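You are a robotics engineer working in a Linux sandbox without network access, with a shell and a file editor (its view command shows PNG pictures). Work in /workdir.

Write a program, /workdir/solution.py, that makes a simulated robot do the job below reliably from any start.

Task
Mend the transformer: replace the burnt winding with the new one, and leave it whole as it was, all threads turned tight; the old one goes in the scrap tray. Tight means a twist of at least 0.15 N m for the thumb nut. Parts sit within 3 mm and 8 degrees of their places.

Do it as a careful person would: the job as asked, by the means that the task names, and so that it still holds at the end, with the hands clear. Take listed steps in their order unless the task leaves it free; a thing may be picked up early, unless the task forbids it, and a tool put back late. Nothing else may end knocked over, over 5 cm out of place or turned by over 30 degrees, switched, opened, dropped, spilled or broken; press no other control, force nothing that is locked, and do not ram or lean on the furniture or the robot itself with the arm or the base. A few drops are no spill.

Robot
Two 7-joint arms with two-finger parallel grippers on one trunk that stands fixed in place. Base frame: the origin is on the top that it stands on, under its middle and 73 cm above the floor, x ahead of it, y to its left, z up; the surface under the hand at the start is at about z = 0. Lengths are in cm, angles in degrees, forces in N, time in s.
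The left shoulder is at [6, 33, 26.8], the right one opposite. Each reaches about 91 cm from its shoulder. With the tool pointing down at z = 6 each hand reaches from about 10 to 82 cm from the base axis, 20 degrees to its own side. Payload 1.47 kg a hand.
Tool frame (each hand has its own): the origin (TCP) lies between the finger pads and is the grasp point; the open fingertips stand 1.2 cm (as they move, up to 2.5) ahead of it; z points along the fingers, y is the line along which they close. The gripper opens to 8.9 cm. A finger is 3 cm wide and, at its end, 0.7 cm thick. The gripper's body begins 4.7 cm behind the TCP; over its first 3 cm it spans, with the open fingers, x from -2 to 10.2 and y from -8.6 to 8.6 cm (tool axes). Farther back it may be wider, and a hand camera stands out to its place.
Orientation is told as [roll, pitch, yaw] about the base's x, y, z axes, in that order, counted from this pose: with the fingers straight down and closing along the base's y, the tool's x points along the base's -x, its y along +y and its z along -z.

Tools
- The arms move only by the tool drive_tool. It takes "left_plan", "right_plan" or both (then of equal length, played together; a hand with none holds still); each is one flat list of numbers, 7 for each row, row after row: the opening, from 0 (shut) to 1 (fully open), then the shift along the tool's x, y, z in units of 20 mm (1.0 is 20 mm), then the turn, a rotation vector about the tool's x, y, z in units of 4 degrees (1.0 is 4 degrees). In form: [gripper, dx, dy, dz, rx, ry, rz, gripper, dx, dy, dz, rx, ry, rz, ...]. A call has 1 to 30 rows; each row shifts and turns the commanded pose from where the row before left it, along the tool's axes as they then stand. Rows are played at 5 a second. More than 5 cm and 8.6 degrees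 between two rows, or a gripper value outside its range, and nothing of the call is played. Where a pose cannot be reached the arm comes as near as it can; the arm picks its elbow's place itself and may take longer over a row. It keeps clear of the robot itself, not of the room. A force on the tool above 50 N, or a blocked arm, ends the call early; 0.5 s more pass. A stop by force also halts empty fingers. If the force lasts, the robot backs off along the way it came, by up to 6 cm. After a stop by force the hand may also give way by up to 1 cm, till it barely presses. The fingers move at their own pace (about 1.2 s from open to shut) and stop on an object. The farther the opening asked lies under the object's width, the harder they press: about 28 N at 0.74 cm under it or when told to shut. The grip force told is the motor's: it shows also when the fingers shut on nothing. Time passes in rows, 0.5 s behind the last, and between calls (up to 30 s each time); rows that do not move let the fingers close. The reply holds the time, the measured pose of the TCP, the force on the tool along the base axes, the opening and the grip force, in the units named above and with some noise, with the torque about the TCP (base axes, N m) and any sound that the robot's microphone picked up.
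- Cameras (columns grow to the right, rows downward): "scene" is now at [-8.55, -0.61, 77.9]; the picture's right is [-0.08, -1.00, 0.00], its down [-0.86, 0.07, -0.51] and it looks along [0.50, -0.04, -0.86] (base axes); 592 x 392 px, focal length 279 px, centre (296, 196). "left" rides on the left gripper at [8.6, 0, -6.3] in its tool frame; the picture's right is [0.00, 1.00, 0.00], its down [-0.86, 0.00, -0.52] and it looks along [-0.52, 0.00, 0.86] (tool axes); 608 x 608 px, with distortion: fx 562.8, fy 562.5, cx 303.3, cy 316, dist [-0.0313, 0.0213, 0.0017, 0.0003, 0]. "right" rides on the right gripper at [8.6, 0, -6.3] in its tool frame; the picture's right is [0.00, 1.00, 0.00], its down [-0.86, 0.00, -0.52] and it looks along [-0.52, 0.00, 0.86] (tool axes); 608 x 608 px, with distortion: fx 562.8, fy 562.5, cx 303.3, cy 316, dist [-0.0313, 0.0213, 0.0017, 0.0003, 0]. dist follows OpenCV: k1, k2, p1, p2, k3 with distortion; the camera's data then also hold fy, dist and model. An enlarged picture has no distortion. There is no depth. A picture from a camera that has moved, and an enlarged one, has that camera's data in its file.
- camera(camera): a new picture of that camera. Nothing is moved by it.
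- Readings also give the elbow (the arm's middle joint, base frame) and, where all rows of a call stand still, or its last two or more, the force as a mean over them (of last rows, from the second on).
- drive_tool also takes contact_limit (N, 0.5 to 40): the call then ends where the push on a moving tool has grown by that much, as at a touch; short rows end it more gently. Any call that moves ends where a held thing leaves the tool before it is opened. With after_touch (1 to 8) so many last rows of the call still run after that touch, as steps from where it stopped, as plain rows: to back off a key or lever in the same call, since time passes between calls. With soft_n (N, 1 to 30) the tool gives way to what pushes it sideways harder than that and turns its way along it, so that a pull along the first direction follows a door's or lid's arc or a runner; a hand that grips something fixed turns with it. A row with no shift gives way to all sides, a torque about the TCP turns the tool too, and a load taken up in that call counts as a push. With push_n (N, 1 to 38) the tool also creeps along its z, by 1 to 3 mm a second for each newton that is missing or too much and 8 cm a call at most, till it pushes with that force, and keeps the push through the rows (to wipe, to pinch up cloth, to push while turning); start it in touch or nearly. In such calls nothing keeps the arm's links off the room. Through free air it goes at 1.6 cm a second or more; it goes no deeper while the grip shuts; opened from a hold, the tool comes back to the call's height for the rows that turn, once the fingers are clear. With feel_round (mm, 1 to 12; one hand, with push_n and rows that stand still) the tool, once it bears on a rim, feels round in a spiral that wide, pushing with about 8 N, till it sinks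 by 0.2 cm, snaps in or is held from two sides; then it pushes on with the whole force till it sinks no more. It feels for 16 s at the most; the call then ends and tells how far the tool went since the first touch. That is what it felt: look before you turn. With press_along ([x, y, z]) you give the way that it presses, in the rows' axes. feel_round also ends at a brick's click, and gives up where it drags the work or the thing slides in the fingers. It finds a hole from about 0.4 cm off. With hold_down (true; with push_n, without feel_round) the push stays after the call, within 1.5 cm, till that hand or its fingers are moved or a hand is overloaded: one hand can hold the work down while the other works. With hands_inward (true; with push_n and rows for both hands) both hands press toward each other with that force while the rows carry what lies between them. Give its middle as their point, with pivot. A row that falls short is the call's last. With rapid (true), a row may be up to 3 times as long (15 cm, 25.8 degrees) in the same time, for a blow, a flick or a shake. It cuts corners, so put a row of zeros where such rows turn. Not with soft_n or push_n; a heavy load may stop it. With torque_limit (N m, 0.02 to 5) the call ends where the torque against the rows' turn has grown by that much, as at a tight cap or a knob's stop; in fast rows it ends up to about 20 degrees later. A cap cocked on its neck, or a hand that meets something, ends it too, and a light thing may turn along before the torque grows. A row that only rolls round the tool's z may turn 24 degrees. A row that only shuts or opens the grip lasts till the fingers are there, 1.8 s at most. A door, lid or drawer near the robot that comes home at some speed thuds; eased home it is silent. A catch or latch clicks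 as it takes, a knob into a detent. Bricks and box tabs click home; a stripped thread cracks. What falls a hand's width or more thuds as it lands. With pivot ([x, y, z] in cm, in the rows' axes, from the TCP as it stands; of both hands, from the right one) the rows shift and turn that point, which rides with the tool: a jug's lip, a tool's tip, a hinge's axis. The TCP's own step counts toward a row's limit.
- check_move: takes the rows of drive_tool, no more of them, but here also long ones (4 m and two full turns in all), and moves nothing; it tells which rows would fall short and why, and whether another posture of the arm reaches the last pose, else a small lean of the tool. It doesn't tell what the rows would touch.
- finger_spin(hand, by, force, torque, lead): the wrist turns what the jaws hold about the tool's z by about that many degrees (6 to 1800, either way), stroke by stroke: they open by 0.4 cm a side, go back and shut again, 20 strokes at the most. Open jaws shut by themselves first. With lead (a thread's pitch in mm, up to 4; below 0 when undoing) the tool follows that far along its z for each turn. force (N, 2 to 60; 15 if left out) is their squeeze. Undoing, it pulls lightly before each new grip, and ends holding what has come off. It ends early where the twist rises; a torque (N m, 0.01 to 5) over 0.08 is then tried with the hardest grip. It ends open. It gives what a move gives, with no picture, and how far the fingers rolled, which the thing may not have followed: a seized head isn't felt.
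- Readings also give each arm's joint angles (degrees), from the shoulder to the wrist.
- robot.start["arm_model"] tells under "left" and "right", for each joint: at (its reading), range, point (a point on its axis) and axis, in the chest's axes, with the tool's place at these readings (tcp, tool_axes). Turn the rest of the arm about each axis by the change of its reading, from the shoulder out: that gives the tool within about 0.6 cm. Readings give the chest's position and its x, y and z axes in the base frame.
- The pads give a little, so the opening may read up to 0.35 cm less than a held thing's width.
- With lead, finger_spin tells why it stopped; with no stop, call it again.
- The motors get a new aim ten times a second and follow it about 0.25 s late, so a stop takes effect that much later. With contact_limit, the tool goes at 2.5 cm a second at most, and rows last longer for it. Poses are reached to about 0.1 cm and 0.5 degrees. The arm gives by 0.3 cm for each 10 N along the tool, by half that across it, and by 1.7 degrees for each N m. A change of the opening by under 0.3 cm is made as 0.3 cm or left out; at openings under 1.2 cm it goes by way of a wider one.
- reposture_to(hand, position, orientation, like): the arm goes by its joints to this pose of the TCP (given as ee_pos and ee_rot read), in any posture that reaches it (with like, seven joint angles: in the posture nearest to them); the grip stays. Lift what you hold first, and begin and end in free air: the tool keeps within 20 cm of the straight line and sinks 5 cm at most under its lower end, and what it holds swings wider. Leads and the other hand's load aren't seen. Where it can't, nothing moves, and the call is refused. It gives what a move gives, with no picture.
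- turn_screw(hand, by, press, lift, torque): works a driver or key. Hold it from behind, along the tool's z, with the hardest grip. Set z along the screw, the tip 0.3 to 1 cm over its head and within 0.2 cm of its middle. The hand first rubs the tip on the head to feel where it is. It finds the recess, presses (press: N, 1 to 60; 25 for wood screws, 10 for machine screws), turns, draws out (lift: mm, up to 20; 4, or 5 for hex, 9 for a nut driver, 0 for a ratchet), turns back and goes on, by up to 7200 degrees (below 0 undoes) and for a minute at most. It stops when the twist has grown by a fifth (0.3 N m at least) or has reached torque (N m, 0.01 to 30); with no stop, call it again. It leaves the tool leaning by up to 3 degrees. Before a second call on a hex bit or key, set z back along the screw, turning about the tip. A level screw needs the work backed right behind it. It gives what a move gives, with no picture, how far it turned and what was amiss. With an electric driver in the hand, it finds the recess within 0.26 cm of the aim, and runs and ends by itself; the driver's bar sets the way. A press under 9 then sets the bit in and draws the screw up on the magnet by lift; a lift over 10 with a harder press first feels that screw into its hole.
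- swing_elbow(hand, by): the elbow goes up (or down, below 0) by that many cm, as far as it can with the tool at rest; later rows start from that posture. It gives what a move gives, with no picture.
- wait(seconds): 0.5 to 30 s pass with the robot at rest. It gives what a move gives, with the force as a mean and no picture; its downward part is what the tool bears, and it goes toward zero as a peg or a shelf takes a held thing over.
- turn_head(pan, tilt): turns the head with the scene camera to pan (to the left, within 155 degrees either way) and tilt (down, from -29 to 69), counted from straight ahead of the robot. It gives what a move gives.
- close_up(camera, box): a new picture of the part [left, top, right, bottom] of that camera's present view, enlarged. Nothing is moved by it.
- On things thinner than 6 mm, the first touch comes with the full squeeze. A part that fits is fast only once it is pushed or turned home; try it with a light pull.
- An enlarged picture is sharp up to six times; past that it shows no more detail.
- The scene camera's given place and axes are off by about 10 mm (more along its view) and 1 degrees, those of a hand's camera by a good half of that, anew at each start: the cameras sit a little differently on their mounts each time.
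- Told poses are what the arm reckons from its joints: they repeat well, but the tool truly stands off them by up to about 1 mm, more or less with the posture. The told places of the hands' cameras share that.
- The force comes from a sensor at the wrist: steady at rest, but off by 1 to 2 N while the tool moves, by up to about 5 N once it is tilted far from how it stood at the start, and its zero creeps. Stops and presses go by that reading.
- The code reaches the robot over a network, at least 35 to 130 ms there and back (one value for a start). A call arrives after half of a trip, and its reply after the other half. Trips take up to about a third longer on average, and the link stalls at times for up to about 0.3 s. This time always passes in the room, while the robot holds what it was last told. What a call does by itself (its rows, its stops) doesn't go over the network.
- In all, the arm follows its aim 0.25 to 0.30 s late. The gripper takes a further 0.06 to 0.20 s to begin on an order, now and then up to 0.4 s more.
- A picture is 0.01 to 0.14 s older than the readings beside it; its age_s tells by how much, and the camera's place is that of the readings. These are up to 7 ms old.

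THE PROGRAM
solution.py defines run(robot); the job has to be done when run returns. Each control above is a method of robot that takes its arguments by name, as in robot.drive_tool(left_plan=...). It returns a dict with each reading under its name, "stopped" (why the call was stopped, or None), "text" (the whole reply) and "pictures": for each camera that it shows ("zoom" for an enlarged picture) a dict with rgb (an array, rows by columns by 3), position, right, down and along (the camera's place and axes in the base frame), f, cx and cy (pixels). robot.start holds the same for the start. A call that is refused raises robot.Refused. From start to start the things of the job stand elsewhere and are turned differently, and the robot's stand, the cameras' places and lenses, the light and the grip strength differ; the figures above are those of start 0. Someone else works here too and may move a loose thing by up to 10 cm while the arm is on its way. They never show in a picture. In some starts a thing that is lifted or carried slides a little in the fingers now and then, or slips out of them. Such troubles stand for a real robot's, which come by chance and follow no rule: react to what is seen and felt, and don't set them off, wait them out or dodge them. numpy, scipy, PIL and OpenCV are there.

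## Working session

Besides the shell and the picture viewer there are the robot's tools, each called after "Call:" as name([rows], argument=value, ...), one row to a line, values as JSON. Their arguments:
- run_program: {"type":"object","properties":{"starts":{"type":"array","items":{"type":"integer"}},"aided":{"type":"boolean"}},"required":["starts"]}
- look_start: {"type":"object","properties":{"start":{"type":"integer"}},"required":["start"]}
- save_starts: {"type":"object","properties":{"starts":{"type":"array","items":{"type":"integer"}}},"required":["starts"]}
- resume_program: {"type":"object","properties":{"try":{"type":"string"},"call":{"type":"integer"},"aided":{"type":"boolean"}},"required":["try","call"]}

Start 0 reads:
clock: 0.0
left_ee_pos: [48.11, 9.94, 34.03]
left_ee_rot: [0.0, 0.0, -0.1]
left_wrist_force: [0.0, 0.0, 0.0]
left_moment: [0.0, 0.0, 0.0]
left_grip_width: 8.88
left_grip_force: 0.0
left_joint angles: [24.3, 0.3, 4.4, 98.1, 0.0, 81.6, -151.4]
left_elbow: [10.7, 30.4, 56.1]
right_ee_pos: [43.4, -33.01, 34.0]
right_ee_rot: [0.0, 0.0, 0.0]
right_wrist_force: [0.0, 0.0, 0.0]
right_moment: [0.0, 0.0, 0.0]
right_grip_width: 8.88
right_grip_force: 0.0
right_joint angles: [-96.9, -63.7, 52.1, 113.8, 48.4, 108.9, 132.8]
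right_elbow: [13.11, -8.8, 42.7]
chest position: [-0.0, -0.01, 26.79]
chest axes: [[1.0, 0.0, 0.0], [0.0, 1.0, 0.0], [0.0, 0.0, 1.0]]
head pan, tilt: [-4.7, 59.6]
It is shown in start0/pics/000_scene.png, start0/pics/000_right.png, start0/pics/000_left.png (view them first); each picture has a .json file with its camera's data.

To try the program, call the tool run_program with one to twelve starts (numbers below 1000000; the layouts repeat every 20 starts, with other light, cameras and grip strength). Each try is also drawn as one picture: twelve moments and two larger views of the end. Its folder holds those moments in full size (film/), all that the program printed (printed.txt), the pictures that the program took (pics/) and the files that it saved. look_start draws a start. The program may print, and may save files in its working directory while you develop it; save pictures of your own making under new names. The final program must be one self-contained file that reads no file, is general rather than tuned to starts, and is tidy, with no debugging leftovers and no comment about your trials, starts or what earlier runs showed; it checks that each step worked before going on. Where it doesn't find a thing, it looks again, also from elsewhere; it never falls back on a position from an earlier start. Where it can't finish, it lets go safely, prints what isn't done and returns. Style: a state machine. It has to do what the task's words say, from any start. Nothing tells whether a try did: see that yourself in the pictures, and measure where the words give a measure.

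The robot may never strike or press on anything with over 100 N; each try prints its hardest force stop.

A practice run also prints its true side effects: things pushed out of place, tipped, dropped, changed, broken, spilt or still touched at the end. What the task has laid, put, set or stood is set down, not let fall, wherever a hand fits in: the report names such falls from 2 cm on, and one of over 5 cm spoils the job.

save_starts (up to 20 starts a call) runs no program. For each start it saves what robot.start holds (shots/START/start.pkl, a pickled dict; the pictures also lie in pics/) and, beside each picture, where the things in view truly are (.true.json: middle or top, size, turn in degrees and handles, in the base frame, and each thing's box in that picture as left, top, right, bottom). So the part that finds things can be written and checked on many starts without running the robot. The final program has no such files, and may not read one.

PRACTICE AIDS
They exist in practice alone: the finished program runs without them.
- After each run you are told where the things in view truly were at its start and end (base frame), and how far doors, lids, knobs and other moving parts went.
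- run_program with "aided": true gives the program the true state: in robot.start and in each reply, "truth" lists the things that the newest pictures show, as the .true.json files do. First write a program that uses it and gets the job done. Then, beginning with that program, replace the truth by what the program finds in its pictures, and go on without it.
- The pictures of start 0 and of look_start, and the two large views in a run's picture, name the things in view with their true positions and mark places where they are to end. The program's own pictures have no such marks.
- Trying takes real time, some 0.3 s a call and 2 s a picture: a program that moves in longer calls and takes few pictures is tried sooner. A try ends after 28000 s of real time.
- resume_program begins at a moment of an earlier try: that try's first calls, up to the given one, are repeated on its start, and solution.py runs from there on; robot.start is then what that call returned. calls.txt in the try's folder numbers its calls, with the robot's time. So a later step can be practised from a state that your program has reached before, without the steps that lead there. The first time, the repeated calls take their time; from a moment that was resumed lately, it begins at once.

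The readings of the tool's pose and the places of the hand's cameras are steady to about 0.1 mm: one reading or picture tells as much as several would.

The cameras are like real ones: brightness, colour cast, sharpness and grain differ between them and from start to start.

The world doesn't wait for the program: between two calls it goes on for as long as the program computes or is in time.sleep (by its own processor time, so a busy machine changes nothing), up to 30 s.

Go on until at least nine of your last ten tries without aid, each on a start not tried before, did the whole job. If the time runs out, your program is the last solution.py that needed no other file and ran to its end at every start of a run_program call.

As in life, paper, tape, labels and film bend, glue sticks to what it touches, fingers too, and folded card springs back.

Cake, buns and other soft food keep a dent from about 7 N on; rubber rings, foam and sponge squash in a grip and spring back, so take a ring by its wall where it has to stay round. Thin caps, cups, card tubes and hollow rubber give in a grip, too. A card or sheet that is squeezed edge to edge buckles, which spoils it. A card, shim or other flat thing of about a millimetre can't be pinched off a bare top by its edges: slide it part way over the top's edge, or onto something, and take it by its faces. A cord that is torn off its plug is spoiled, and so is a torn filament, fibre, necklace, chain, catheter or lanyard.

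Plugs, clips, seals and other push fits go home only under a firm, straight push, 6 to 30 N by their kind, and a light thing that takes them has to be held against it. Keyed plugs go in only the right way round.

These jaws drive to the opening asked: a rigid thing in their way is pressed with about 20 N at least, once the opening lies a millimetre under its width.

```bash
cd /workdir; ls -laR . | head -50; cat start0/pics/*.json; nproc; free -g; python3 -V
```

```text
.:
total 16
drwxr-xr-x  4 agent agent 4096 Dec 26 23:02 .
drwxr-xr-x 22 root  root  4096 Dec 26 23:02 ..
drwxr-xr-x  2 agent agent 4096 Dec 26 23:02 pics
drwxr-xr-x  3 agent agent 4096 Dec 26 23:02 start0

./pics:
total 8
drwxr-xr-x 2 agent agent 4096 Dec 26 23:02 .
drwxr-xr-x 4 agent agent 4096 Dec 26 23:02 ..

./start0:
total 12
drwxr-xr-x 3 agent agent 4096 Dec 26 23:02 .
drwxr-xr-x 4 agent agent 4096 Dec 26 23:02 ..
drwxr-xr-x 2 agent agent 4096 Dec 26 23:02 pics

./start0/pics:
total 1240
drwxr-xr-x 2 agent agent   4096 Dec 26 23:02 .
drwxr-xr-x 3 agent agent   4096 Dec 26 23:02 ..
-rw-r--r-- 1 agent agent    270 Jan  1  1970 000_left.json
-rw-r--r-- 1 agent agent 425359 Jan  1  1970 000_left.png
-rw-r--r-- 1 agent agent    273 Jan  1  1970 000_right.json
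-rw-r--r-- 1 agent agent 437819 Jan  1  1970 000_right.png
-rw-r--r-- 1 agent agent    194 Jan  1  1970 000_scene.json
-rw-r--r-- 1 agent agent 382780 Jan  1  1970 000_scene.png
{"position": [39.55, 9.94, 40.38], "right": [0.001, 1.0, -0.0002], "down": [0.8555, -0.0007, 0.5177], "along": [0.5177, -0.0007, -0.8555], "f": 562.8, "cx": 303.3, "cy": 316.0, "fy": 562.5, "dist": [-0.0313, 0.0213, 0.0017, 0.0003, 0], "model": "radial", "age_s": 0.019}{"position": [34.72, -33.06, 40.27], "right": [-0.0016, 1.0, -0.0011], "down": [0.8553, 0.0019, 0.5181], "along": [0.5181, -0.0001, -0.8553], "f": 562.8, "cx": 303.3, "cy": 316.0, "fy": 562.5, "dist": [-0.0313, 0.0213, 0.0017, 0.0003, 0], "model": "radial", "age_s": 0.037}{"position": [-8.55, -0.61, 77.9], "right": [-0.0811, -0.9967, 0.0], "down": [-0.8596, 0.0699, -0.5061], "along": [0.5045, -0.041, -0.8625], "f": 278.8, "cx": 296.0, "cy": 196.0, "age_s": 0.021}2
               total        used        free      shared  buff/cache   available
Mem:               3           0           3           0           0           3
Swap:              0           0           0
Python 3.13.15
```

View /workdir/start0/pics/000_scene.png

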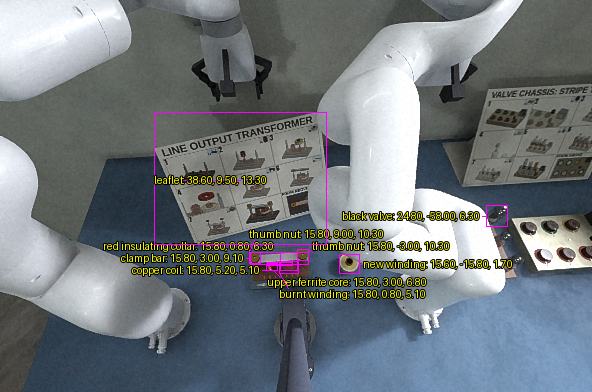

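View /workdir/start0/pics/000_right.png

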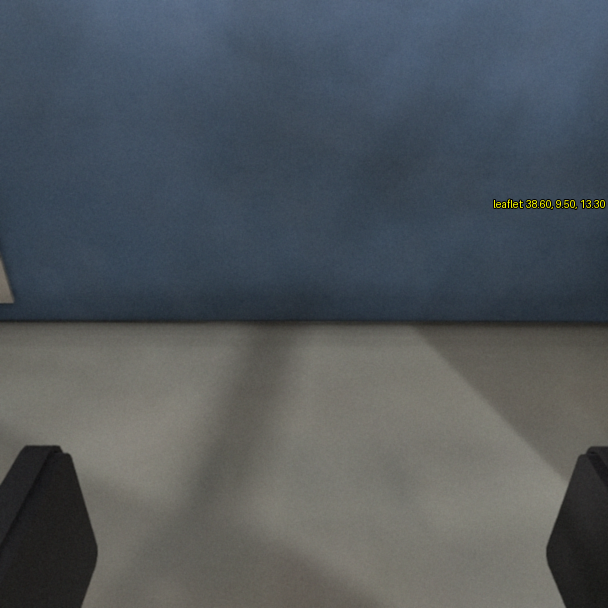

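View /workdir/start0/pics/000_left.png

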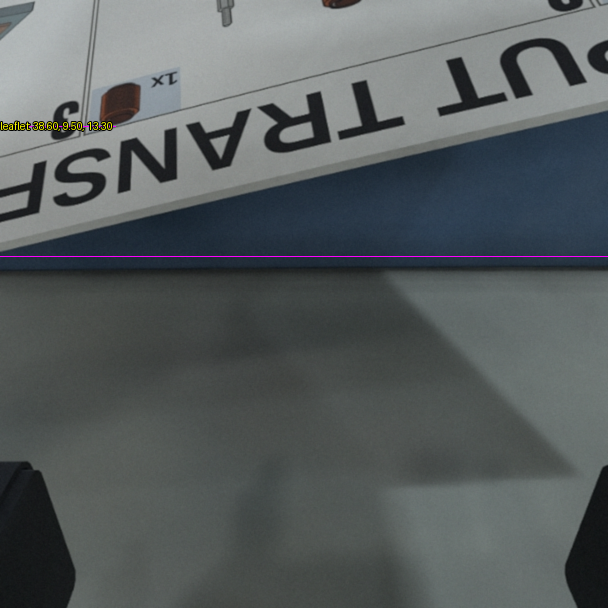

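Call:
save_starts(starts=[0,1,2,3,4,5,6,7,8,9,10,11,12,13,14,15,16,17,18,19])

```text
shots/0: start.pkl, pics/000_scene.true.json, pics/000_right.true.json, pics/000_left.true.json
shots/1: start.pkl, pics/000_scene.true.json, pics/000_right.true.json, pics/000_left.true.json
shots/2: start.pkl, pics/000_scene.true.json, pics/000_right.true.json, pics/000_left.true.json
shots/3: start.pkl, pics/000_scene.true.json, pics/000_right.true.json, pics/000_left.true.json
shots/4: start.pkl, pics/000_scene.true.json, pics/000_right.true.json, pics/000_left.true.json
shots/5: start.pkl, pics/000_scene.true.json, pics/000_right.true.json, pics/000_left.true.json
shots/6: start.pkl, pics/000_scene.true.json, pics/000_right.true.json, pics/000_left.true.json
shots/7: start.pkl, pics/000_scene.true.json, pics/000_right.true.json, pics/000_left.true.json
shots/8: start.pkl, pics/000_scene.true.json, pics/000_right.true.json, pics/000_left.true.json
shots/9: start.pkl, pics/000_scene.true.json, pics/000_right.true.json, pics/000_left.true.json
shots/10: start.pkl, pics/000_scene.true.json, pics/000_right.true.json, pics/000_left.true.json
shots/11: start.pkl, pics/000_scene.true.json, pics/000_right.true.json, pics/000_left.true.json
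shots/12: start.pkl, pics/000_scene.true.json, pics/000_right.true.json, pics/000_left.true.json
shots/13: start.pkl, pics/000_scene.true.json, pics/000_right.true.json, pics/000_left.true.json
shots/14: start.pkl, pics/000_scene.true.json, pics/000_right.true.json, pics/000_left.true.json
shots/15: start.pkl, pics/000_scene.true.json, pics/000_right.true.json, pics/000_left.true.json
shots/16: start.pkl, pics/000_scene.true.json, pics/000_right.true.json, pics/000_left.true.json
shots/17: start.pkl, pics/000_scene.true.json, pics/000_right.true.json, pics/000_left.true.json
shots/18: start.pkl, pics/000_scene.true.json, pics/000_right.true.json, pics/000_left.true.json
shots/19: start.pkl, pics/000_scene.true.json, pics/000_right.true.json, pics/000_left.true.json
```

```bash
cd /workdir; cat shots/0/pics/000_scene.true.json; echo; ls shots/0 shots/0/pics; python3 -c "
import pickle
s=pickle.load(open('shots/0/start.pkl','rb'))
for k,v in s.items():
    if k=='pictures':
        for c,p in v.items(): print(c,{a:(b if a!='rgb' else b.shape) for a,b in p.items()})
    else: print(k,repr(v))
"; pip list 2>/dev/null
```

```text
{"time_s": 0.0, "things": [{"name": "copper coil", "centre": [15.8, 5.2, 5.1], "size": [2.8, 2.8, 3.4], "yaw": -90.0, "tilt": 0, "foot_top_z": [3.4, 6.8], "box": [266, 263, 277, 270]}, {"name": "new winding", "centre": [15.6, -15.8, 1.7], "size": [5.2, 5.2, 3.4], "yaw": -136.0, "tilt": 0, "foot_top_z": [0.0, 3.4], "box": [339, 254, 359, 273]}, {"name": "red insulating collar", "centre": [15.8, 0.8, 6.3], "size": [4.8, 4.8, 0.8], "yaw": -90.0, "tilt": 0, "foot_top_z": [5.9, 6.7], "box": [280, 252, 297, 270]}, {"name": "upper ferrite core", "centre": [15.8, 3.0, 6.8], "size": [6.2, 1.8, 3.6], "yaw": -90.0, "tilt": 0, "foot_top_z": [5.0, 8.6], "box":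 [267, 262, 292, 265]}, {"name": "clamp bar", "centre": [15.8, 3.0, 9.1], "size": [14.4, 2.0, 1.0], "yaw": -90.0, "tilt": 0, "foot_top_z": [8.6, 9.6], "box": [250, 252, 308, 264]}, {"name": "thumb nut", "centre": [15.8, 9.0, 10.3], "size": [2.6, 2.6, 1.4], "yaw": -90.0, "tilt": 0, "foot_top_z": [9.6, 11.0], "box": [249, 252, 260, 263]}, {"name": "thumb nut", "centre": [15.8, -3.0, 10.3], "size": [2.6, 2.6, 1.4], "yaw": -90.0, "tilt": 0, "foot_top_z": [9.6, 11.0], "box": [297, 249, 308, 260]}, {"name": "burnt winding", "centre": [15.8, 0.8, 5.1], "size": [5.2, 5.2, 3.4], "yaw": -90.0, "tilt": 0, "foot_top_z": [3.4, 6.8], "box": [279, 261, 298, 273]}, {"name": "leaflet", "centre": [38.6, 9.5, 13.3], "size": [42.0, 19.3, 26.5], "yaw": -77.0, "tilt": 0, "foot_top_z": [0.0, 26.5], "box": [154, 112, 326, 244]}, {"name": "black valve", "centre": [24.8, -58.0, 6.3], "size": [3.2, 3.2, 10.5], "yaw": -105.0, "tilt": 0, "foot_top_z": [1.0, 11.5], "box": [486, 205, 507, 226]}]}
shots/0:
pics
start.pkl

shots/0/pics:
000_left.json
000_left.png
000_left.true.json
000_right.json
000_right.png
000_right.true.json
000_scene.json
000_scene.png
000_scene.true.json
stopped None
text 'clock: 0.0\nleft_ee_pos: [48.11, 9.94, 34.03]\nleft_ee_rot: [0.0, 0.0, -0.1]\nleft_wrist_force: [0.0, 0.0, 0.0]\nleft_moment: [0.0, 0.0, 0.0]\nleft_grip_width: 8.88\nleft_grip_force: 0.0\nleft_joint angles: [24.3, 0.3, 4.4, 98.1, 0.0, 81.6, -151.4]\nleft_elbow: [10.7, 30.4, 56.1]\nright_ee_pos: [43.4, -33.01, 34.0]\nright_ee_rot: [0.0, 0.0, 0.0]\nright_wrist_force: [0.0, 0.0, 0.0]\nright_moment: [0.0, 0.0, 0.0]\nright_grip_width: 8.88\nright_grip_force: 0.0\nright_joint angles: [-96.9, -63.7, 52.1, 113.8, 48.4, 108.9, 132.8]\nright_elbow: [13.11, -8.8, 42.7]\nchest position: [-0.0, -0.01, 26.79]\nchest axes: [[1.0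, 0.0, 0.0], [0.0, 1.0, 0.0], [0.0, 0.0, 1.0]]\nhead pan, tilt: [-4.7, 59.6]'
clock 0.0
left_ee_pos [48.11, 9.94, 34.03]
left_ee_rot [0.0, 0.0, -0.1]
left_wrist_force [0.0, 0.0, 0.0]
left_moment [0.0, 0.0, 0.0]
left_grip_width 8.88
left_grip_force 0.0
left_joint angles [24.3, 0.3, 4.4, 98.1, 0.0, 81.6, -151.4]
left_elbow [10.7, 30.4, 56.1]
right_ee_pos [43.4, -33.01, 34.0]
right_ee_rot [0.0, 0.0, 0.0]
right_wrist_force [0.0, 0.0, 0.0]
right_moment [0.0, 0.0, 0.0]
right_grip_width 8.88
right_grip_force 0.0
right_joint angles [-96.9, -63.7, 52.1, 113.8, 48.4, 108.9, 132.8]
right_elbow [13.11, -8.8, 42.7]
chest position [-0.0, -0.01, 26.79]
chest axes [[1.0, 0.0, 0.0], [0.0, 1.0, 0.0], [0.0, 0.0, 1.0]]
head pan, tilt [-4.7, 59.6]
scene {'position': array([-8.55, -0.61, 77.9 ]), 'right': array([-0.0811, -0.9967,  0.    ]), 'down': array([-0.8596,  0.0699, -0.5061]), 'along': array([ 0.5045, -0.041 , -0.8625]), 'f': 278.8, 'cx': 296.0, 'cy': 196.0, 'age_s': 0.021, 'rgb': (392, 592, 3)}
right {'position': array([ 34.72, -33.06,  40.27]), 'right': array([-0.0016,  1.    , -0.0011]), 'down': array([0.8553, 0.0019, 0.5181]), 'along': array([ 5.181e-01, -1.000e-04, -8.553e-01]), 'f': 562.8, 'cx': 303.3, 'cy': 316.0, 'fy': 562.5, 'dist': array([-0.0313,  0.0213,  0.0017,  0.0003,  0.    ]), 'model': 'radial', 'age_s': 0.037, 'rgb': (608, 608, 3)}
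left {'position': array([39.55,  9.94, 40.38]), 'right': array([ 1.e-03,  1.e+00, -2.e-04]), 'down': array([ 8.555e-01, -7.000e-04,  5.177e-01]), 'along': array([ 5.177e-01, -7.000e-04, -8.555e-01]), 'f': 562.8, 'cx': 303.3, 'cy': 316.0, 'fy': 562.5, 'dist': array([-0.0313,  0.0213,  0.0017,  0.0003,  0.    ]), 'model': 'radial', 'age_s': 0.019, 'rgb': (608, 608, 3)}
arm_model {'left': {'at': [24.3, 0.31, 4.42, 98.11, -0.03, 81.6, -151.38], 'range': [[-175.0, 175.0], [-116.0, 118.0], [-175.0, 175.0], [-3.0, 181.0], [-175.0, 175.0], [-95.0, 178.0], [-175.0, 175.0]], 'point': [[6.0, 33.0, 0.0], [6.0, 33.0, 0.0], [6.14, 32.94, 29.3], [10.75, 30.41, 29.27], [41.46, 13.59, 31.93], [41.46, 13.59, 31.93], [48.12, 9.94, 22.22]], 'axis': [[0.0, 0.0, -1.0], [0.4115, 0.9114, 0.0], [-0.0049, 0.0022, -1.0], [0.4805, 0.877, -0.0004], [-0.8675, 0.4753, 0.1465], [0.4805, 0.877, 0.0002], [0.0002, -0.0003, 1.0]], 'slides': [False, False, False, False, False, False, False], 'tcp': [48.12, 9.95, 7.24], 'tool_axes': [[-1.0, 0.0017, 0.0002], [0.0017, 1.0, 0.0003], [-0.0002, 0.0003, -1.0]]}, 'right': {'at': [-96.91, -63.67, 52.08, 113.8, 48.39, 108.92, 132.79], 'range': [[-175.0, 175.0], [-116.0, 118.0], [-175.0, 175.0], [-3.0, 181.0], [-175.0, 175.0], [-95.0, 178.0], [-175.0, 175.0]], 'point': [[6.0, -33.0, 0.0], [6.0, -33.0, 0.0], [9.16, -6.93, 13.0], [13.1, -8.85, 15.89], [38.23, -27.44, 31.89], [38.23, -27.44, 31.89], [43.4, -33.01, 22.19]], 'axis': [[0.0, 0.0, 1.0], [0.9927, -0.1203, 0.0], [0.1078, 0.8897, 0.4436], [0.6522, 0.2734, -0.707], [0.643, -0.6935, 0.3249], [0.7333, 0.6799, 0.0001], [0.0005, -0.0004, -1.0]], 'slides': [False, False, False, False, False, False, False], 'tcp': [43.41, -33.02, 7.21], 'tool_axes': [[-1.0, -0.0007, -0.0005], [-0.0007, 1.0, -0.0004], [0.0005, -0.0004,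 -1.0]]}}
```

```bash
cd /workdir; python3 -c "
import pickle,json
for i in range(20):
    s=pickle.load(open(f'shots/{i}/start.pkl','rb'))
    print('==',i,s['left_ee_pos'],s['left_ee_rot'],s['right_ee_pos'],s['right_ee_rot'],s['head pan, tilt'],s['chest position'], s['left_joint angles'], s['right_joint angles'])
    seen={}
    for c in ['scene','left','right']:
        for t in json.load(open(f'shots/{i}/pics/000_{c}.true.json'))['things']:
            seen[(t['name'],tuple(t['centre']))]=t
    for t in seen.values(): print('   ',t['name'],t['centre'],t['size'],t['yaw'],{k:v for k,v in t.items() if k not in('name','centre','size','yaw','box','tilt','foot_top_z')})
"; python3 -c "
from PIL import Image
for k in range(4):
    W=Image.new('RGB',(592*2,392*3))
    for j in range(5):
        W.paste(Image.open(f'shots/{k*5+j}/pics/000_scene.png'),((j%2)*592,(j//2)*392))
    W.save(f'/tmp/m{k}.png')
"; python3 -c "import numpy, scipy, cv2, PIL; print(numpy.__version__, scipy.__version__, cv2.__version__, PIL.__version__)"
```

```text
== 0 [48.11, 9.94, 34.03] [0.0, 0.0, -0.1] [43.4, -33.01, 34.0] [0.0, 0.0, 0.0] [-4.7, 59.6] [-0.0, -0.01, 26.79] [24.3, 0.3, 4.4, 98.1, 0.0, 81.6, -151.4] [-96.9, -63.7, 52.1, 113.8, 48.4, 108.9, 132.8]
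    copper coil [15.8, 5.2, 5.1] [2.8, 2.8, 3.4] -90.0 {}
    new winding [15.6, -15.8, 1.7] [5.2, 5.2, 3.4] -136.0 {}
    red insulating collar [15.8, 0.8, 6.3] [4.8, 4.8, 0.8] -90.0 {}
    upper ferrite core [15.8, 3.0, 6.8] [6.2, 1.8, 3.6] -90.0 {}
    clamp bar [15.8, 3.0, 9.1] [14.4, 2.0, 1.0] -90.0 {}
    thumb nut [15.8, 9.0, 10.3] [2.6, 2.6, 1.4] -90.0 {}
    thumb nut [15.8, -3.0, 10.3] [2.6, 2.6, 1.4] -90.0 {}
    burnt winding [15.8, 0.8, 5.1] [5.2, 5.2, 3.4] -90.0 {}
    leaflet [38.6, 9.5, 13.3] [42.0, 19.3, 26.5] -77.0 {}
    black valve [24.8, -58.0, 6.3] [3.2, 3.2, 10.5] -105.0 {}
2.3.5 1.16.1 4.12.0 12.3.0Traceback (most recent call last):
  File "<string>", line 5, in <module>
    print('==',i,s['left_ee_pos'],s['left_ee_rot'],s['right_ee_pos'],s['right_ee_rot'],s['head pan, tilt'],s['chest position'], s['left_joint angles'], s['right_joint angles'])
                                                                                       ~^^^^^^^^^^^^^^^^^^
KeyError: 'head pan, tilt'
```

```bash
cd /workdir; python3 -c "
import pickle,json
for i in range(20):
    s=pickle.load(open(f'shots/{i}/start.pkl','rb'))
    print('==',i,s['left_ee_pos'],s['left_ee_rot'],s['right_ee_pos'],s['right_ee_rot'],s.get('head pan, tilt'),s['chest position'],s['pictures']['scene']['position'],s['pictures']['scene']['along'],s['pictures']['scene']['f'],s['arm_model']['left']['point'][0])
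    seen={}
    for c in ['scene','left','right']:
        for t in json.load(open(f'shots/{i}/pics/000_{c}.true.json'))['things']:
            seen[(t['name'],tuple(t['centre']))]=t
    for t in seen.values(): print('   ',t['name'],t['centre'],t['size'],t['yaw'],{k:v for k,v in t.items() if k not in('name','centre','size','yaw','box','tilt','foot_top_z')} or '')
"
```

```text
== 0 [48.11, 9.94, 34.03] [0.0, 0.0, -0.1] [43.4, -33.01, 34.0] [0.0, 0.0, 0.0] [-4.7, 59.6] [-0.0, -0.01, 26.79] [-8.55 -0.61 77.9 ] [ 0.5045 -0.041  -0.8625] 278.8 [6.0, 33.0, 0.0]
    copper coil [15.8, 5.2, 5.1] [2.8, 2.8, 3.4] -90.0 
    new winding [15.6, -15.8, 1.7] [5.2, 5.2, 3.4] -136.0 
    red insulating collar [15.8, 0.8, 6.3] [4.8, 4.8, 0.8] -90.0 
    upper ferrite core [15.8, 3.0, 6.8] [6.2, 1.8, 3.6] -90.0 
    clamp bar [15.8, 3.0, 9.1] [14.4, 2.0, 1.0] -90.0 
    thumb nut [15.8, 9.0, 10.3] [2.6, 2.6, 1.4] -90.0 
    thumb nut [15.8, -3.0, 10.3] [2.6, 2.6, 1.4] -90.0 
    burnt winding [15.8, 0.8, 5.1] [5.2, 5.2, 3.4] -90.0 
    leaflet [38.6, 9.5, 13.3] [42.0, 19.3, 26.5] -77.0 
    black valve [24.8, -58.0, 6.3] [3.2, 3.2, 10.5] -105.0 
== 1 [37.14, 12.46, 30.61] [0.0, 0.0, 0.1] [35.14, -17.29, 37.01] [0.0, 0.0, 0.0] None [0.01, 0.0, 26.81] [ -8.19 -39.73  75.55] [ 0.4667  0.4729 -0.7473] 538.5 [6.0, 33.0, 0.0]Traceback (most recent call last):
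  File "<string>", line 9, in <module>
    seen[(t['name'],tuple(t['centre']))]=t
                          ~^^^^^^^^^^
KeyError: 'centre'
```

View /tmp/m0.png

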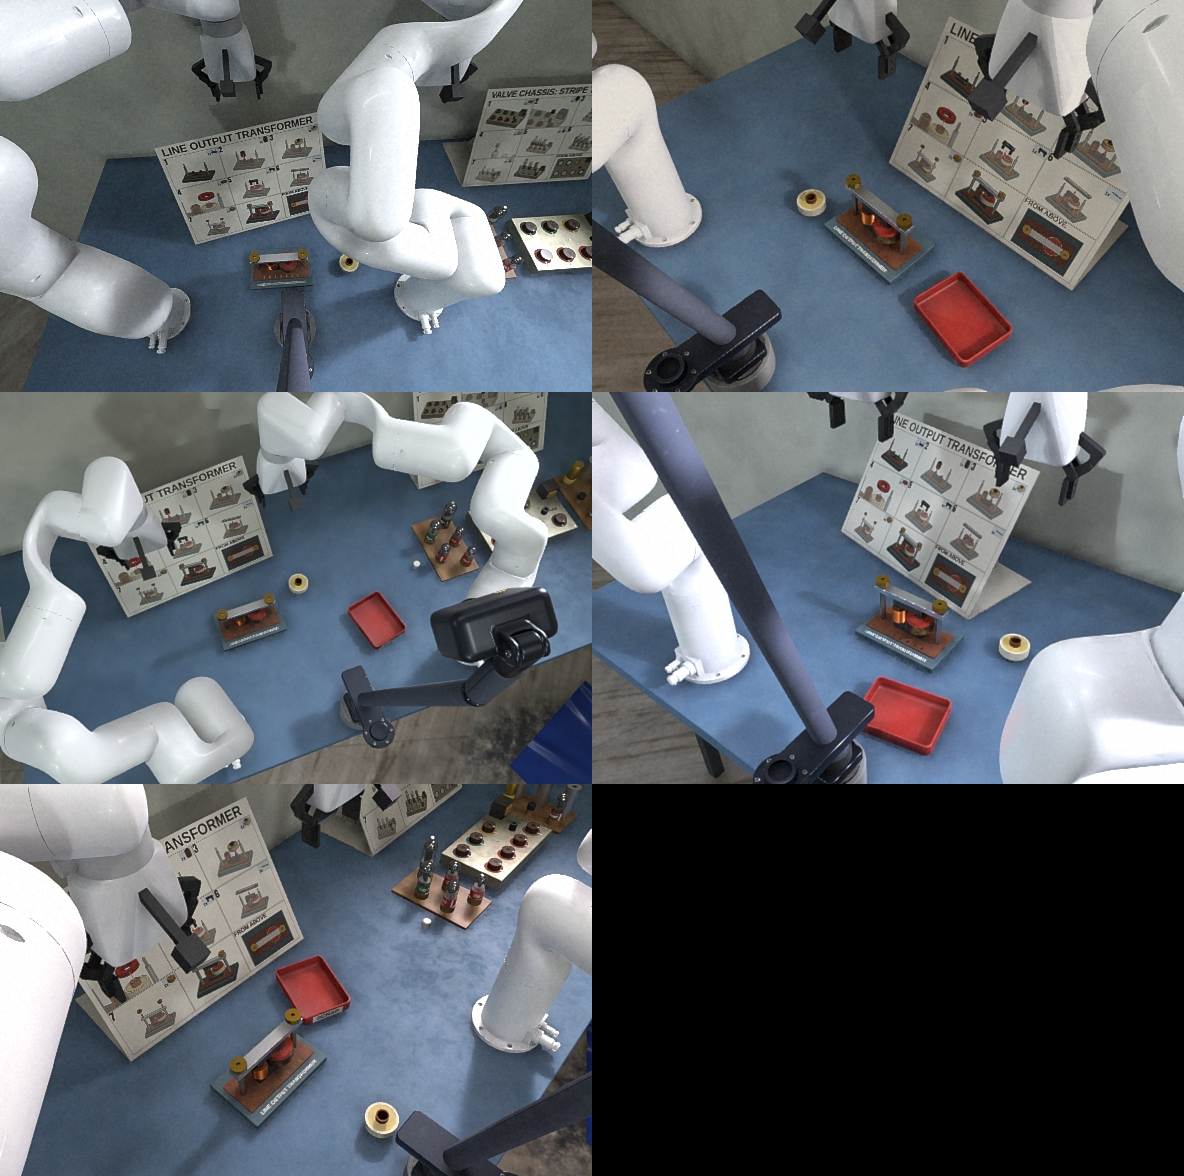

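```bash
cd /workdir; python3 -c "
import pickle,json
for i in range(20):
    s=pickle.load(open(f'shots/{i}/start.pkl','rb'))
    print('==',i,s['left_ee_pos'],s['left_ee_rot'],s['right_ee_pos'],s['right_ee_rot'],s.get('head pan, tilt'),s['pictures']['scene']['position'],s['pictures']['scene']['f'],s['pictures']['scene']['rgb'].shape,s['pictures']['left']['f'])
    seen={}
    for c in ['scene','left','right']:
        for t in json.load(open(f'shots/{i}/pics/000_{c}.true.json'))['things']:
            if 'centre' not in t: 
                seen[t['name']]=t
            else: seen[(t['name'],tuple(t['centre']))]=t
    for t in seen.values():
        if 'centre' in t:
            if t['name'] in ('copper coil','red insulating collar','upper ferrite core','thumb nut') or 'valve' in t['name']: continue
            print('   ',t['name'],t['centre'],t['yaw'],t['size'] if t['name'] not in ('new winding','clamp bar','burnt winding','leaflet') else '',{k:v for k,v in t.items() if k not in('name','centre','size','yaw','box','tilt','foot_top_z')} or '')
        else: print('   ',{k:v for k,v in t.items() if k!='box'})
"
```

```text
== 0 [48.11, 9.94, 34.03] [0.0, 0.0, -0.1] [43.4, -33.01, 34.0] [0.0, 0.0, 0.0] [-4.7, 59.6] [-8.55 -0.61 77.9 ] 278.8 (392, 592, 3) 562.8
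    new winding [15.6, -15.8, 1.7] -136.0  
    clamp bar [15.8, 3.0, 9.1] -90.0  
    burnt winding [15.8, 0.8, 5.1] -90.0  
    leaflet [38.6, 9.5, 13.3] -77.0  
== 1 [37.14, 12.46, 30.61] [0.0, 0.0, 0.1] [35.14, -17.29, 37.01] [0.0, 0.0, 0.0] None [ -8.19 -39.73  75.55] 538.5 (392, 592, 3) 562.8
    new winding [26.9, 16.8, 1.7] 74.0  
    clamp bar [30.8, 3.0, 9.1] -90.0  
    burnt winding [30.8, 0.8, 5.1] -90.0  
    {'name': 'scrap', 'top': [29.0, -17.7, 0.4], 'size': [9.4, 12.4], 'yaw': 170.0}
    transformer frame [30.8, 3.0, 5.3] -90.0 [17.0, 11.0, 10.6] 
    leaflet [55.4, -5.5, 13.3] -89.0  
    scrap tray [29.0, -17.7, 1.3] 170.0 [10.0, 13.0, 2.5] 
== 2 [39.81, 34.7, 31.76] [0.0, 0.0, 0.1] [46.18, 2.33, 29.44] [-0.2, 0.0, 0.1] None [-23.48  23.14 129.75] 538.5 (392, 592, 3) 562.8
    new winding [36.3, 2.3, 1.7] 156.0  
    clamp bar [30.8, 18.0, 9.1] -90.0  
    burnt winding [30.8, 15.8, 5.1] -90.0  
    {'name': 'scrap', 'top': [19.5, -13.0, 0.4], 'size': [9.4, 12.4], 'yaw': -78.0}
    leaflet [55.0, 27.5, 13.3] -84.0  
    transformer frame [30.8, 18.0, 5.3] -90.0 [17.0, 11.0, 10.6] 
    scrap tray [19.5, -13.0, 1.3] -78.0 [10.0, 13.0, 2.5] 
== 3 [33.67, 20.12, 36.8] [-0.1, 0.0, 0.1] [38.37, -7.61, 32.59] [0.0, 0.1, 0.0] None [-30.8  -33.21  69.66] 538.5 (392, 592, 3) 562.8
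    new winding [38.4, -9.3, 1.7] -91.0  
    clamp bar [30.8, 8.0, 9.1] -90.0  
    burnt winding [30.8, 5.8, 5.1] -90.0  
    {'name': 'scrap', 'top': [14.7, -1.9, 0.4], 'size': [9.4, 12.4], 'yaw': -169.0}
    transformer frame [30.8, 8.0, 5.3] -90.0 [17.0, 11.0, 10.6] 
    leaflet [56.0, 19.8, 13.3] -105.0  
    scrap tray [14.7, -1.9, 1.3] -169.0 [10.0, 13.0, 2.5] 
== 4 [36.29, 14.65, 33.76] [0.0, 0.0, 0.0] [40.27, -22.76, 31.85] [0.0, 0.0, 0.0] None [-2.37 31.77 77.46] 518.3 (392, 592, 3) 562.8
    new winding [11.7, -2.1, 1.7] 9.0  
    clamp bar [30.8, 3.0, 9.1] -90.0  
    burnt winding [30.8, 0.8, 5.1] -90.0  
    {'name': 'scrap', 'top': [37.0, -15.1, 0.4], 'size': [9.4, 12.4], 'yaw': -113.0}
    scrap tray [37.0, -15.1, 1.3] -113.0 [10.0, 13.0, 2.5] 
    leaflet [58.6, -4.4, 13.3] -94.0  
    transformer frame [30.8, 3.0, 5.3] -90.0 [17.0, 11.0, 10.6] 
    white top cap [30.8, -45.0, 0.9] 90.0 [1.8, 1.8, 1.7] 
== 5 [38.32, 25.93, 30.51] [0.0, 0.0, 0.0] [38.36, -8.08, 28.83] [0.0, 0.0, 0.0] None [-56.87 -39.16  91.2 ] 538.5 (392, 592, 3) 562.8
    new winding [19.2, 11.0, 1.7] -75.0  
    clamp bar [30.8, 8.0, 9.1] -90.0  
    burnt winding [30.8, 5.8, 5.1] -90.0  
    {'name': 'scrap', 'top': [23.4, -13.1, 0.4], 'size': [9.4, 12.4], 'yaw': 94.0}
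    leaflet [54.4, 21.1, 13.3] -108.0  
    scrap tray [23.4, -13.1, 1.3] 94.0 [10.0, 13.0, 2.5] 
    transformer frame [30.8, 8.0, 5.3] -90.0 [17.0, 11.0, 10.6] 
    white top cap [30.8, -40.0, 0.9] 90.0 [1.8, 1.8, 1.7] 
== 6 [38.44, 25.82, 29.02] [0.0, 0.0, 0.0] [38.85, -5.04, 28.62] [0.0, 0.0, 0.1] None [-9.66 39.57 78.48] 538.5 (392, 592, 3) 562.8
    new winding [19.4, -5.6, 1.7] 9.0  
    clamp bar [25.8, 13.0, 9.1] -90.0  
    burnt winding [25.8, 10.8, 5.1] -90.0  
    {'name': 'scrap', 'top': [23.2, -16.6, 0.4], 'size': [9.4, 12.4], 'yaw': -79.0}
    leaflet [49.4, 12.3, 13.3] -78.0  
    transformer frame [25.8, 13.0, 5.3] -90.0 [17.0, 11.0, 10.6] 
    scrap tray [23.2, -16.6, 1.3] -79.0 [10.0, 13.0, 2.5] 
    white top cap [25.8, -35.0, 0.9] 90.0 [1.8, 1.8, 1.7] 
== 7 [38.81, -4.73, 31.64] [0.0, 0.0, -0.2] [43.42, -33.1, 31.64] [0.0, 0.0, -0.1] None [-31.48  19.7   76.74] 500.9 (392, 592, 3) 562.8
    new winding [-0.7, -15.0, 1.7] 103.0  
    clamp bar [15.8, -7.0, 9.1] -90.0  
    burnt winding [15.8, -9.2, 5.1] -90.0  
    {'name': 'scrap', 'top': [24.0, -38.7, 0.4], 'size': [9.4, 12.4], 'yaw': -90.0}
    leaflet [40.0, 5.5, 13.3] -80.0  
    scrap tray [24.0, -38.7, 1.3] -90.0 [10.0, 13.0, 2.5] 
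    transformer frame [15.8, -7.0, 5.3] -90.0 [17.0, 11.0, 10.6] 
== 8 [40.42, 22.59, 27.07] [0.1, -0.1, 0.1] [38.13, -9.05, 34.88] [0.0, 0.0, 0.0] None [-22.62  48.52 108.68] 538.5 (392, 592, 3) 562.8
    new winding [12.9, -1.8, 1.7] -132.0  
    clamp bar [30.8, 8.0, 9.1] -90.0  
    burnt winding [30.8, 5.8, 5.1] -90.0  
    {'name': 'scrap', 'top': [33.8, -15.6, 0.4], 'size': [9.4, 12.4], 'yaw': -120.0}
    leaflet [60.5, 9.2, 13.3] -87.0  
    transformer frame [30.8, 8.0, 5.3] -90.0 [17.0, 11.0, 10.6] 
    scrap tray [33.8, -15.6, 1.3] -120.0 [10.0, 13.0, 2.5] 
== 9 [37.95, 9.44, 37.34] [0.0, 0.0, 0.0] [37.64, -26.9, 30.61] [0.0, -0.1, 0.0] None [-26.44 -50.31 112.23] 538.5 (392, 592, 3) 562.8
    new winding [29.9, -20.3, 1.7] 72.0  
    clamp bar [30.8, -2.0, 9.1] -90.0  
    burnt winding [30.8, -4.2, 5.1] -90.0  
    {'name': 'scrap', 'top': [33.1, -31.6, 0.4], 'size': [9.4, 12.4], 'yaw': -86.0}
    scrap tray [33.1, -31.6, 1.3] -86.0 [10.0, 13.0, 2.5] 
    leaflet [55.6, -6.9, 13.3] -102.0  
    transformer frame [30.8, -2.0, 5.3] -90.0 [17.0, 11.0, 10.6] 
== 10 [41.85, 19.77, 26.68] [0.0, -0.1, 0.0] [43.29, -16.33, 28.15] [0.0, 0.0, 0.0] None [ -5.6  -42.97  73.85] 502.5 (392, 592, 3) 562.8
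    new winding [10.6, -11.9, 1.7] 85.0  
    clamp bar [25.8, 3.0, 9.1] -90.0  
    burnt winding [25.8, 0.8, 5.1] -90.0  
    {'name': 'scrap', 'top': [28.3, -16.6, 0.4], 'size': [9.4, 12.4], 'yaw': -102.0}
    leaflet [52.3, 1.5, 13.3] -79.0  
    scrap tray [28.3, -16.6, 1.3] -102.0 [10.0, 13.0, 2.5] 
    transformer frame [25.8, 3.0, 5.3] -90.0 [17.0, 11.0, 10.6] 
== 11 [38.7, 25.25, 32.5] [0.0, 0.1, 0.0] [38.38, -7.61, 35.95] [0.0, 0.1, 0.1] None [-30.56  65.   108.21] 538.5 (392, 592, 3) 562.8
    new winding [28.0, -10.9, 1.7] -21.0  
    clamp bar [30.8, 8.0, 9.1] -90.0  
    burnt winding [30.8, 5.8, 5.1] -90.0  
    {'name': 'scrap', 'top': [13.7, -9.5, 0.4], 'size': [9.4, 12.4], 'yaw': -145.0}
    leaflet [55.5, 15.1, 13.3] -86.0  
    transformer frame [30.8, 8.0, 5.3] -90.0 [17.0, 11.0, 10.6] 
    scrap tray [13.7, -9.5, 1.3] -145.0 [10.0, 13.0, 2.5] 
== 12 [32.69, 21.58, 37.46] [0.0, 0.0, 0.0] [44.69, -12.09, 28.69] [0.0, 0.0, 0.0] None [-9.18 39.23 77.89] 538.5 (392, 592, 3) 562.8
    new winding [19.5, -6.1, 1.7] 135.0  
    clamp bar [25.8, 8.0, 9.1] -90.0  
    burnt winding [25.8, 5.8, 5.1] -90.0  
    {'name': 'scrap', 'top': [19.1, -18.8, 0.4], 'size': [9.4, 12.4], 'yaw': -83.0}
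    leaflet [54.8, -1.0, 13.3] -88.0  
    scrap tray [19.1, -18.8, 1.3] -83.0 [10.0, 13.0, 2.5] 
    transformer frame [25.8, 8.0, 5.3] -90.0 [17.0, 11.0, 10.6] 
    white top cap [25.8, -40.0, 0.9] 90.0 [1.8, 1.8, 1.7] 
== 13 [46.26, -0.41, 31.75] [0.0, 0.0, 0.0] [39.76, -42.37, 33.58] [-0.1, 0.0, 0.2] None [-5.58  2.4  93.48] 486.4 (392, 592, 3) 562.8
    new winding [28.4, 11.2, 1.7] -39.0  
    clamp bar [25.8, -7.0, 9.1] -90.0  
    burnt winding [25.8, -9.2, 5.1] -90.0  
    {'name': 'scrap', 'top': [21.4, -30.7, 0.4], 'size': [9.4, 12.4], 'yaw': -99.0}
    leaflet [47.8, 1.9, 13.3] -83.0  
    transformer frame [25.8, -7.0, 5.3] -90.0 [17.0, 11.0, 10.6] 
    white top cap [25.8, -55.0, 0.9] 90.0 [1.8, 1.8, 1.7] 
    scrap tray [21.4, -30.7, 1.3] -99.0 [10.0, 13.0, 2.5] 
== 14 [40.91, 49.34, 26.75] [0.0, 0.0, 0.0] [46.06, 4.31, 33.81] [-0.1, 0.1, 0.0] None [ -4.34   5.98 101.35] 538.5 (392, 592, 3) 562.8
    new winding [6.5, 11.6, 1.7] 142.0  
    clamp bar [20.8, 18.0, 9.1] -90.0  
    burnt winding [20.8, 15.8, 5.1] -90.0  
    {'name': 'scrap', 'top': [19.2, -15.8, 0.4], 'size': [9.4, 12.4], 'yaw': -97.0}
    leaflet [46.8, 17.7, 13.3] -83.0  
    transformer frame [20.8, 18.0, 5.3] -90.0 [17.0, 11.0, 10.6] 
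== 15 [36.89, 13.13, 35.65] [0.0, 0.0, 0.0] [35.37, -16.83, 32.86] [0.0, 0.0, 0.0] None [-13.45  27.67  77.01] 538.5 (392, 592, 3) 562.8
    new winding [11.3, -16.0, 1.7] 111.0  
    clamp bar [25.8, 3.0, 9.1] -90.0  
    burnt winding [25.8, 0.8, 5.1] -90.0  
    {'name': 'scrap', 'top': [27.1, -21.2, 0.4], 'size': [9.4, 12.4], 'yaw': -52.0}
    leaflet [49.3, -2.2, 13.3] -90.0  
    scrap tray [27.1, -21.2, 1.3] -52.0 [10.0, 13.0, 2.5] 
    transformer frame [25.8, 3.0, 5.3] -90.0 [17.0, 11.0, 10.6] 
    white top cap [25.8, -45.0, 0.9] 90.0 [1.8, 1.8, 1.7] 
== 16 [46.27, -0.12, 29.32] [0.0, 0.0, 0.0] [49.27, -41.93, 29.66] [0.0, 0.0, 0.0] None [-22.64  25.12  80.59] 538.5 (392, 592, 3) 562.8
    new winding [37.1, -23.1, 1.7] 86.0  
    clamp bar [30.8, -7.0, 9.1] -90.0  
    burnt winding [30.8, -9.2, 5.1] -90.0  
    {'name': 'scrap', 'top': [19.5, -27.1, 0.4], 'size': [9.4, 12.4], 'yaw': -19.0}
    leaflet [56.8, 1.9, 13.3] -87.0  
    transformer frame [30.8, -7.0, 5.3] -90.0 [17.0, 11.0, 10.6] 
    scrap tray [19.5, -27.1, 1.3] -19.0 [10.0, 13.0, 2.5] 
== 17 [31.93, 2.61, 37.43] [0.0, 0.0, 0.1] [37.86, -26.61, 29.44] [0.0, -0.1, 0.0] None [-32.38  26.22  69.36] 538.5 (392, 592, 3) 562.8
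    new winding [4.7, -13.1, 1.7] -177.0  
    clamp bar [20.8, -2.0, 9.1] -90.0  
    burnt winding [20.8, -4.2, 5.1] -90.0  
    {'name': 'scrap', 'top': [25.9, -23.5, 0.4], 'size': [9.4, 12.4], 'yaw': 163.0}
    scrap tray [25.9, -23.5, 1.3] 163.0 [10.0, 13.0, 2.5] 
    leaflet [47.8, 7.7, 13.3] -78.0  
    transformer frame [20.8, -2.0, 5.3] -90.0 [17.0, 11.0, 10.6] 
== 18 [34.99, 30.29, 36.51] [0.0, 0.0, 0.2] [38.98, -4.03, 30.95] [0.0, 0.0, 0.0] None [-21.46  46.62  73.04] 538.5 (392, 592, 3) 562.8
    new winding [29.6, -4.3, 1.7] 67.0  
    clamp bar [25.8, 13.0, 9.1] -90.0  
    burnt winding [25.8, 10.8, 5.1] -90.0  
    {'name': 'scrap', 'top': [29.0, -20.7, 0.4], 'size': [9.4, 12.4], 'yaw': -81.0}
    leaflet [45.4, 12.4, 13.3] -92.0  
    scrap tray [29.0, -20.7, 1.3] -81.0 [10.0, 13.0, 2.5] 
    transformer frame [25.8, 13.0, 5.3] -90.0 [17.0, 11.0, 10.6] 
== 19 [36.99, 13.02, 31.31] [0.2, 0.1, 0.2] [41.33, -20.99, 28.44] [-0.1, 0.0, 0.0] None [-16.07 -19.99  91.75] 365.3 (392, 592, 3) 562.8
    new winding [25.3, -15.1, 1.7] -50.0  
    clamp bar [20.8, 3.0, 9.1] -90.0  
    burnt winding [20.8, 0.8, 5.1] -90.0  
    {'name': 'scrap', 'top': [5.8, -16.4, 0.4], 'size': [9.4, 12.4], 'yaw': 47.0}
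    leaflet [44.7, -1.3, 13.3] -87.0  
    transformer frame [20.8, 3.0, 5.3] -90.0 [17.0, 11.0, 10.6] 
```

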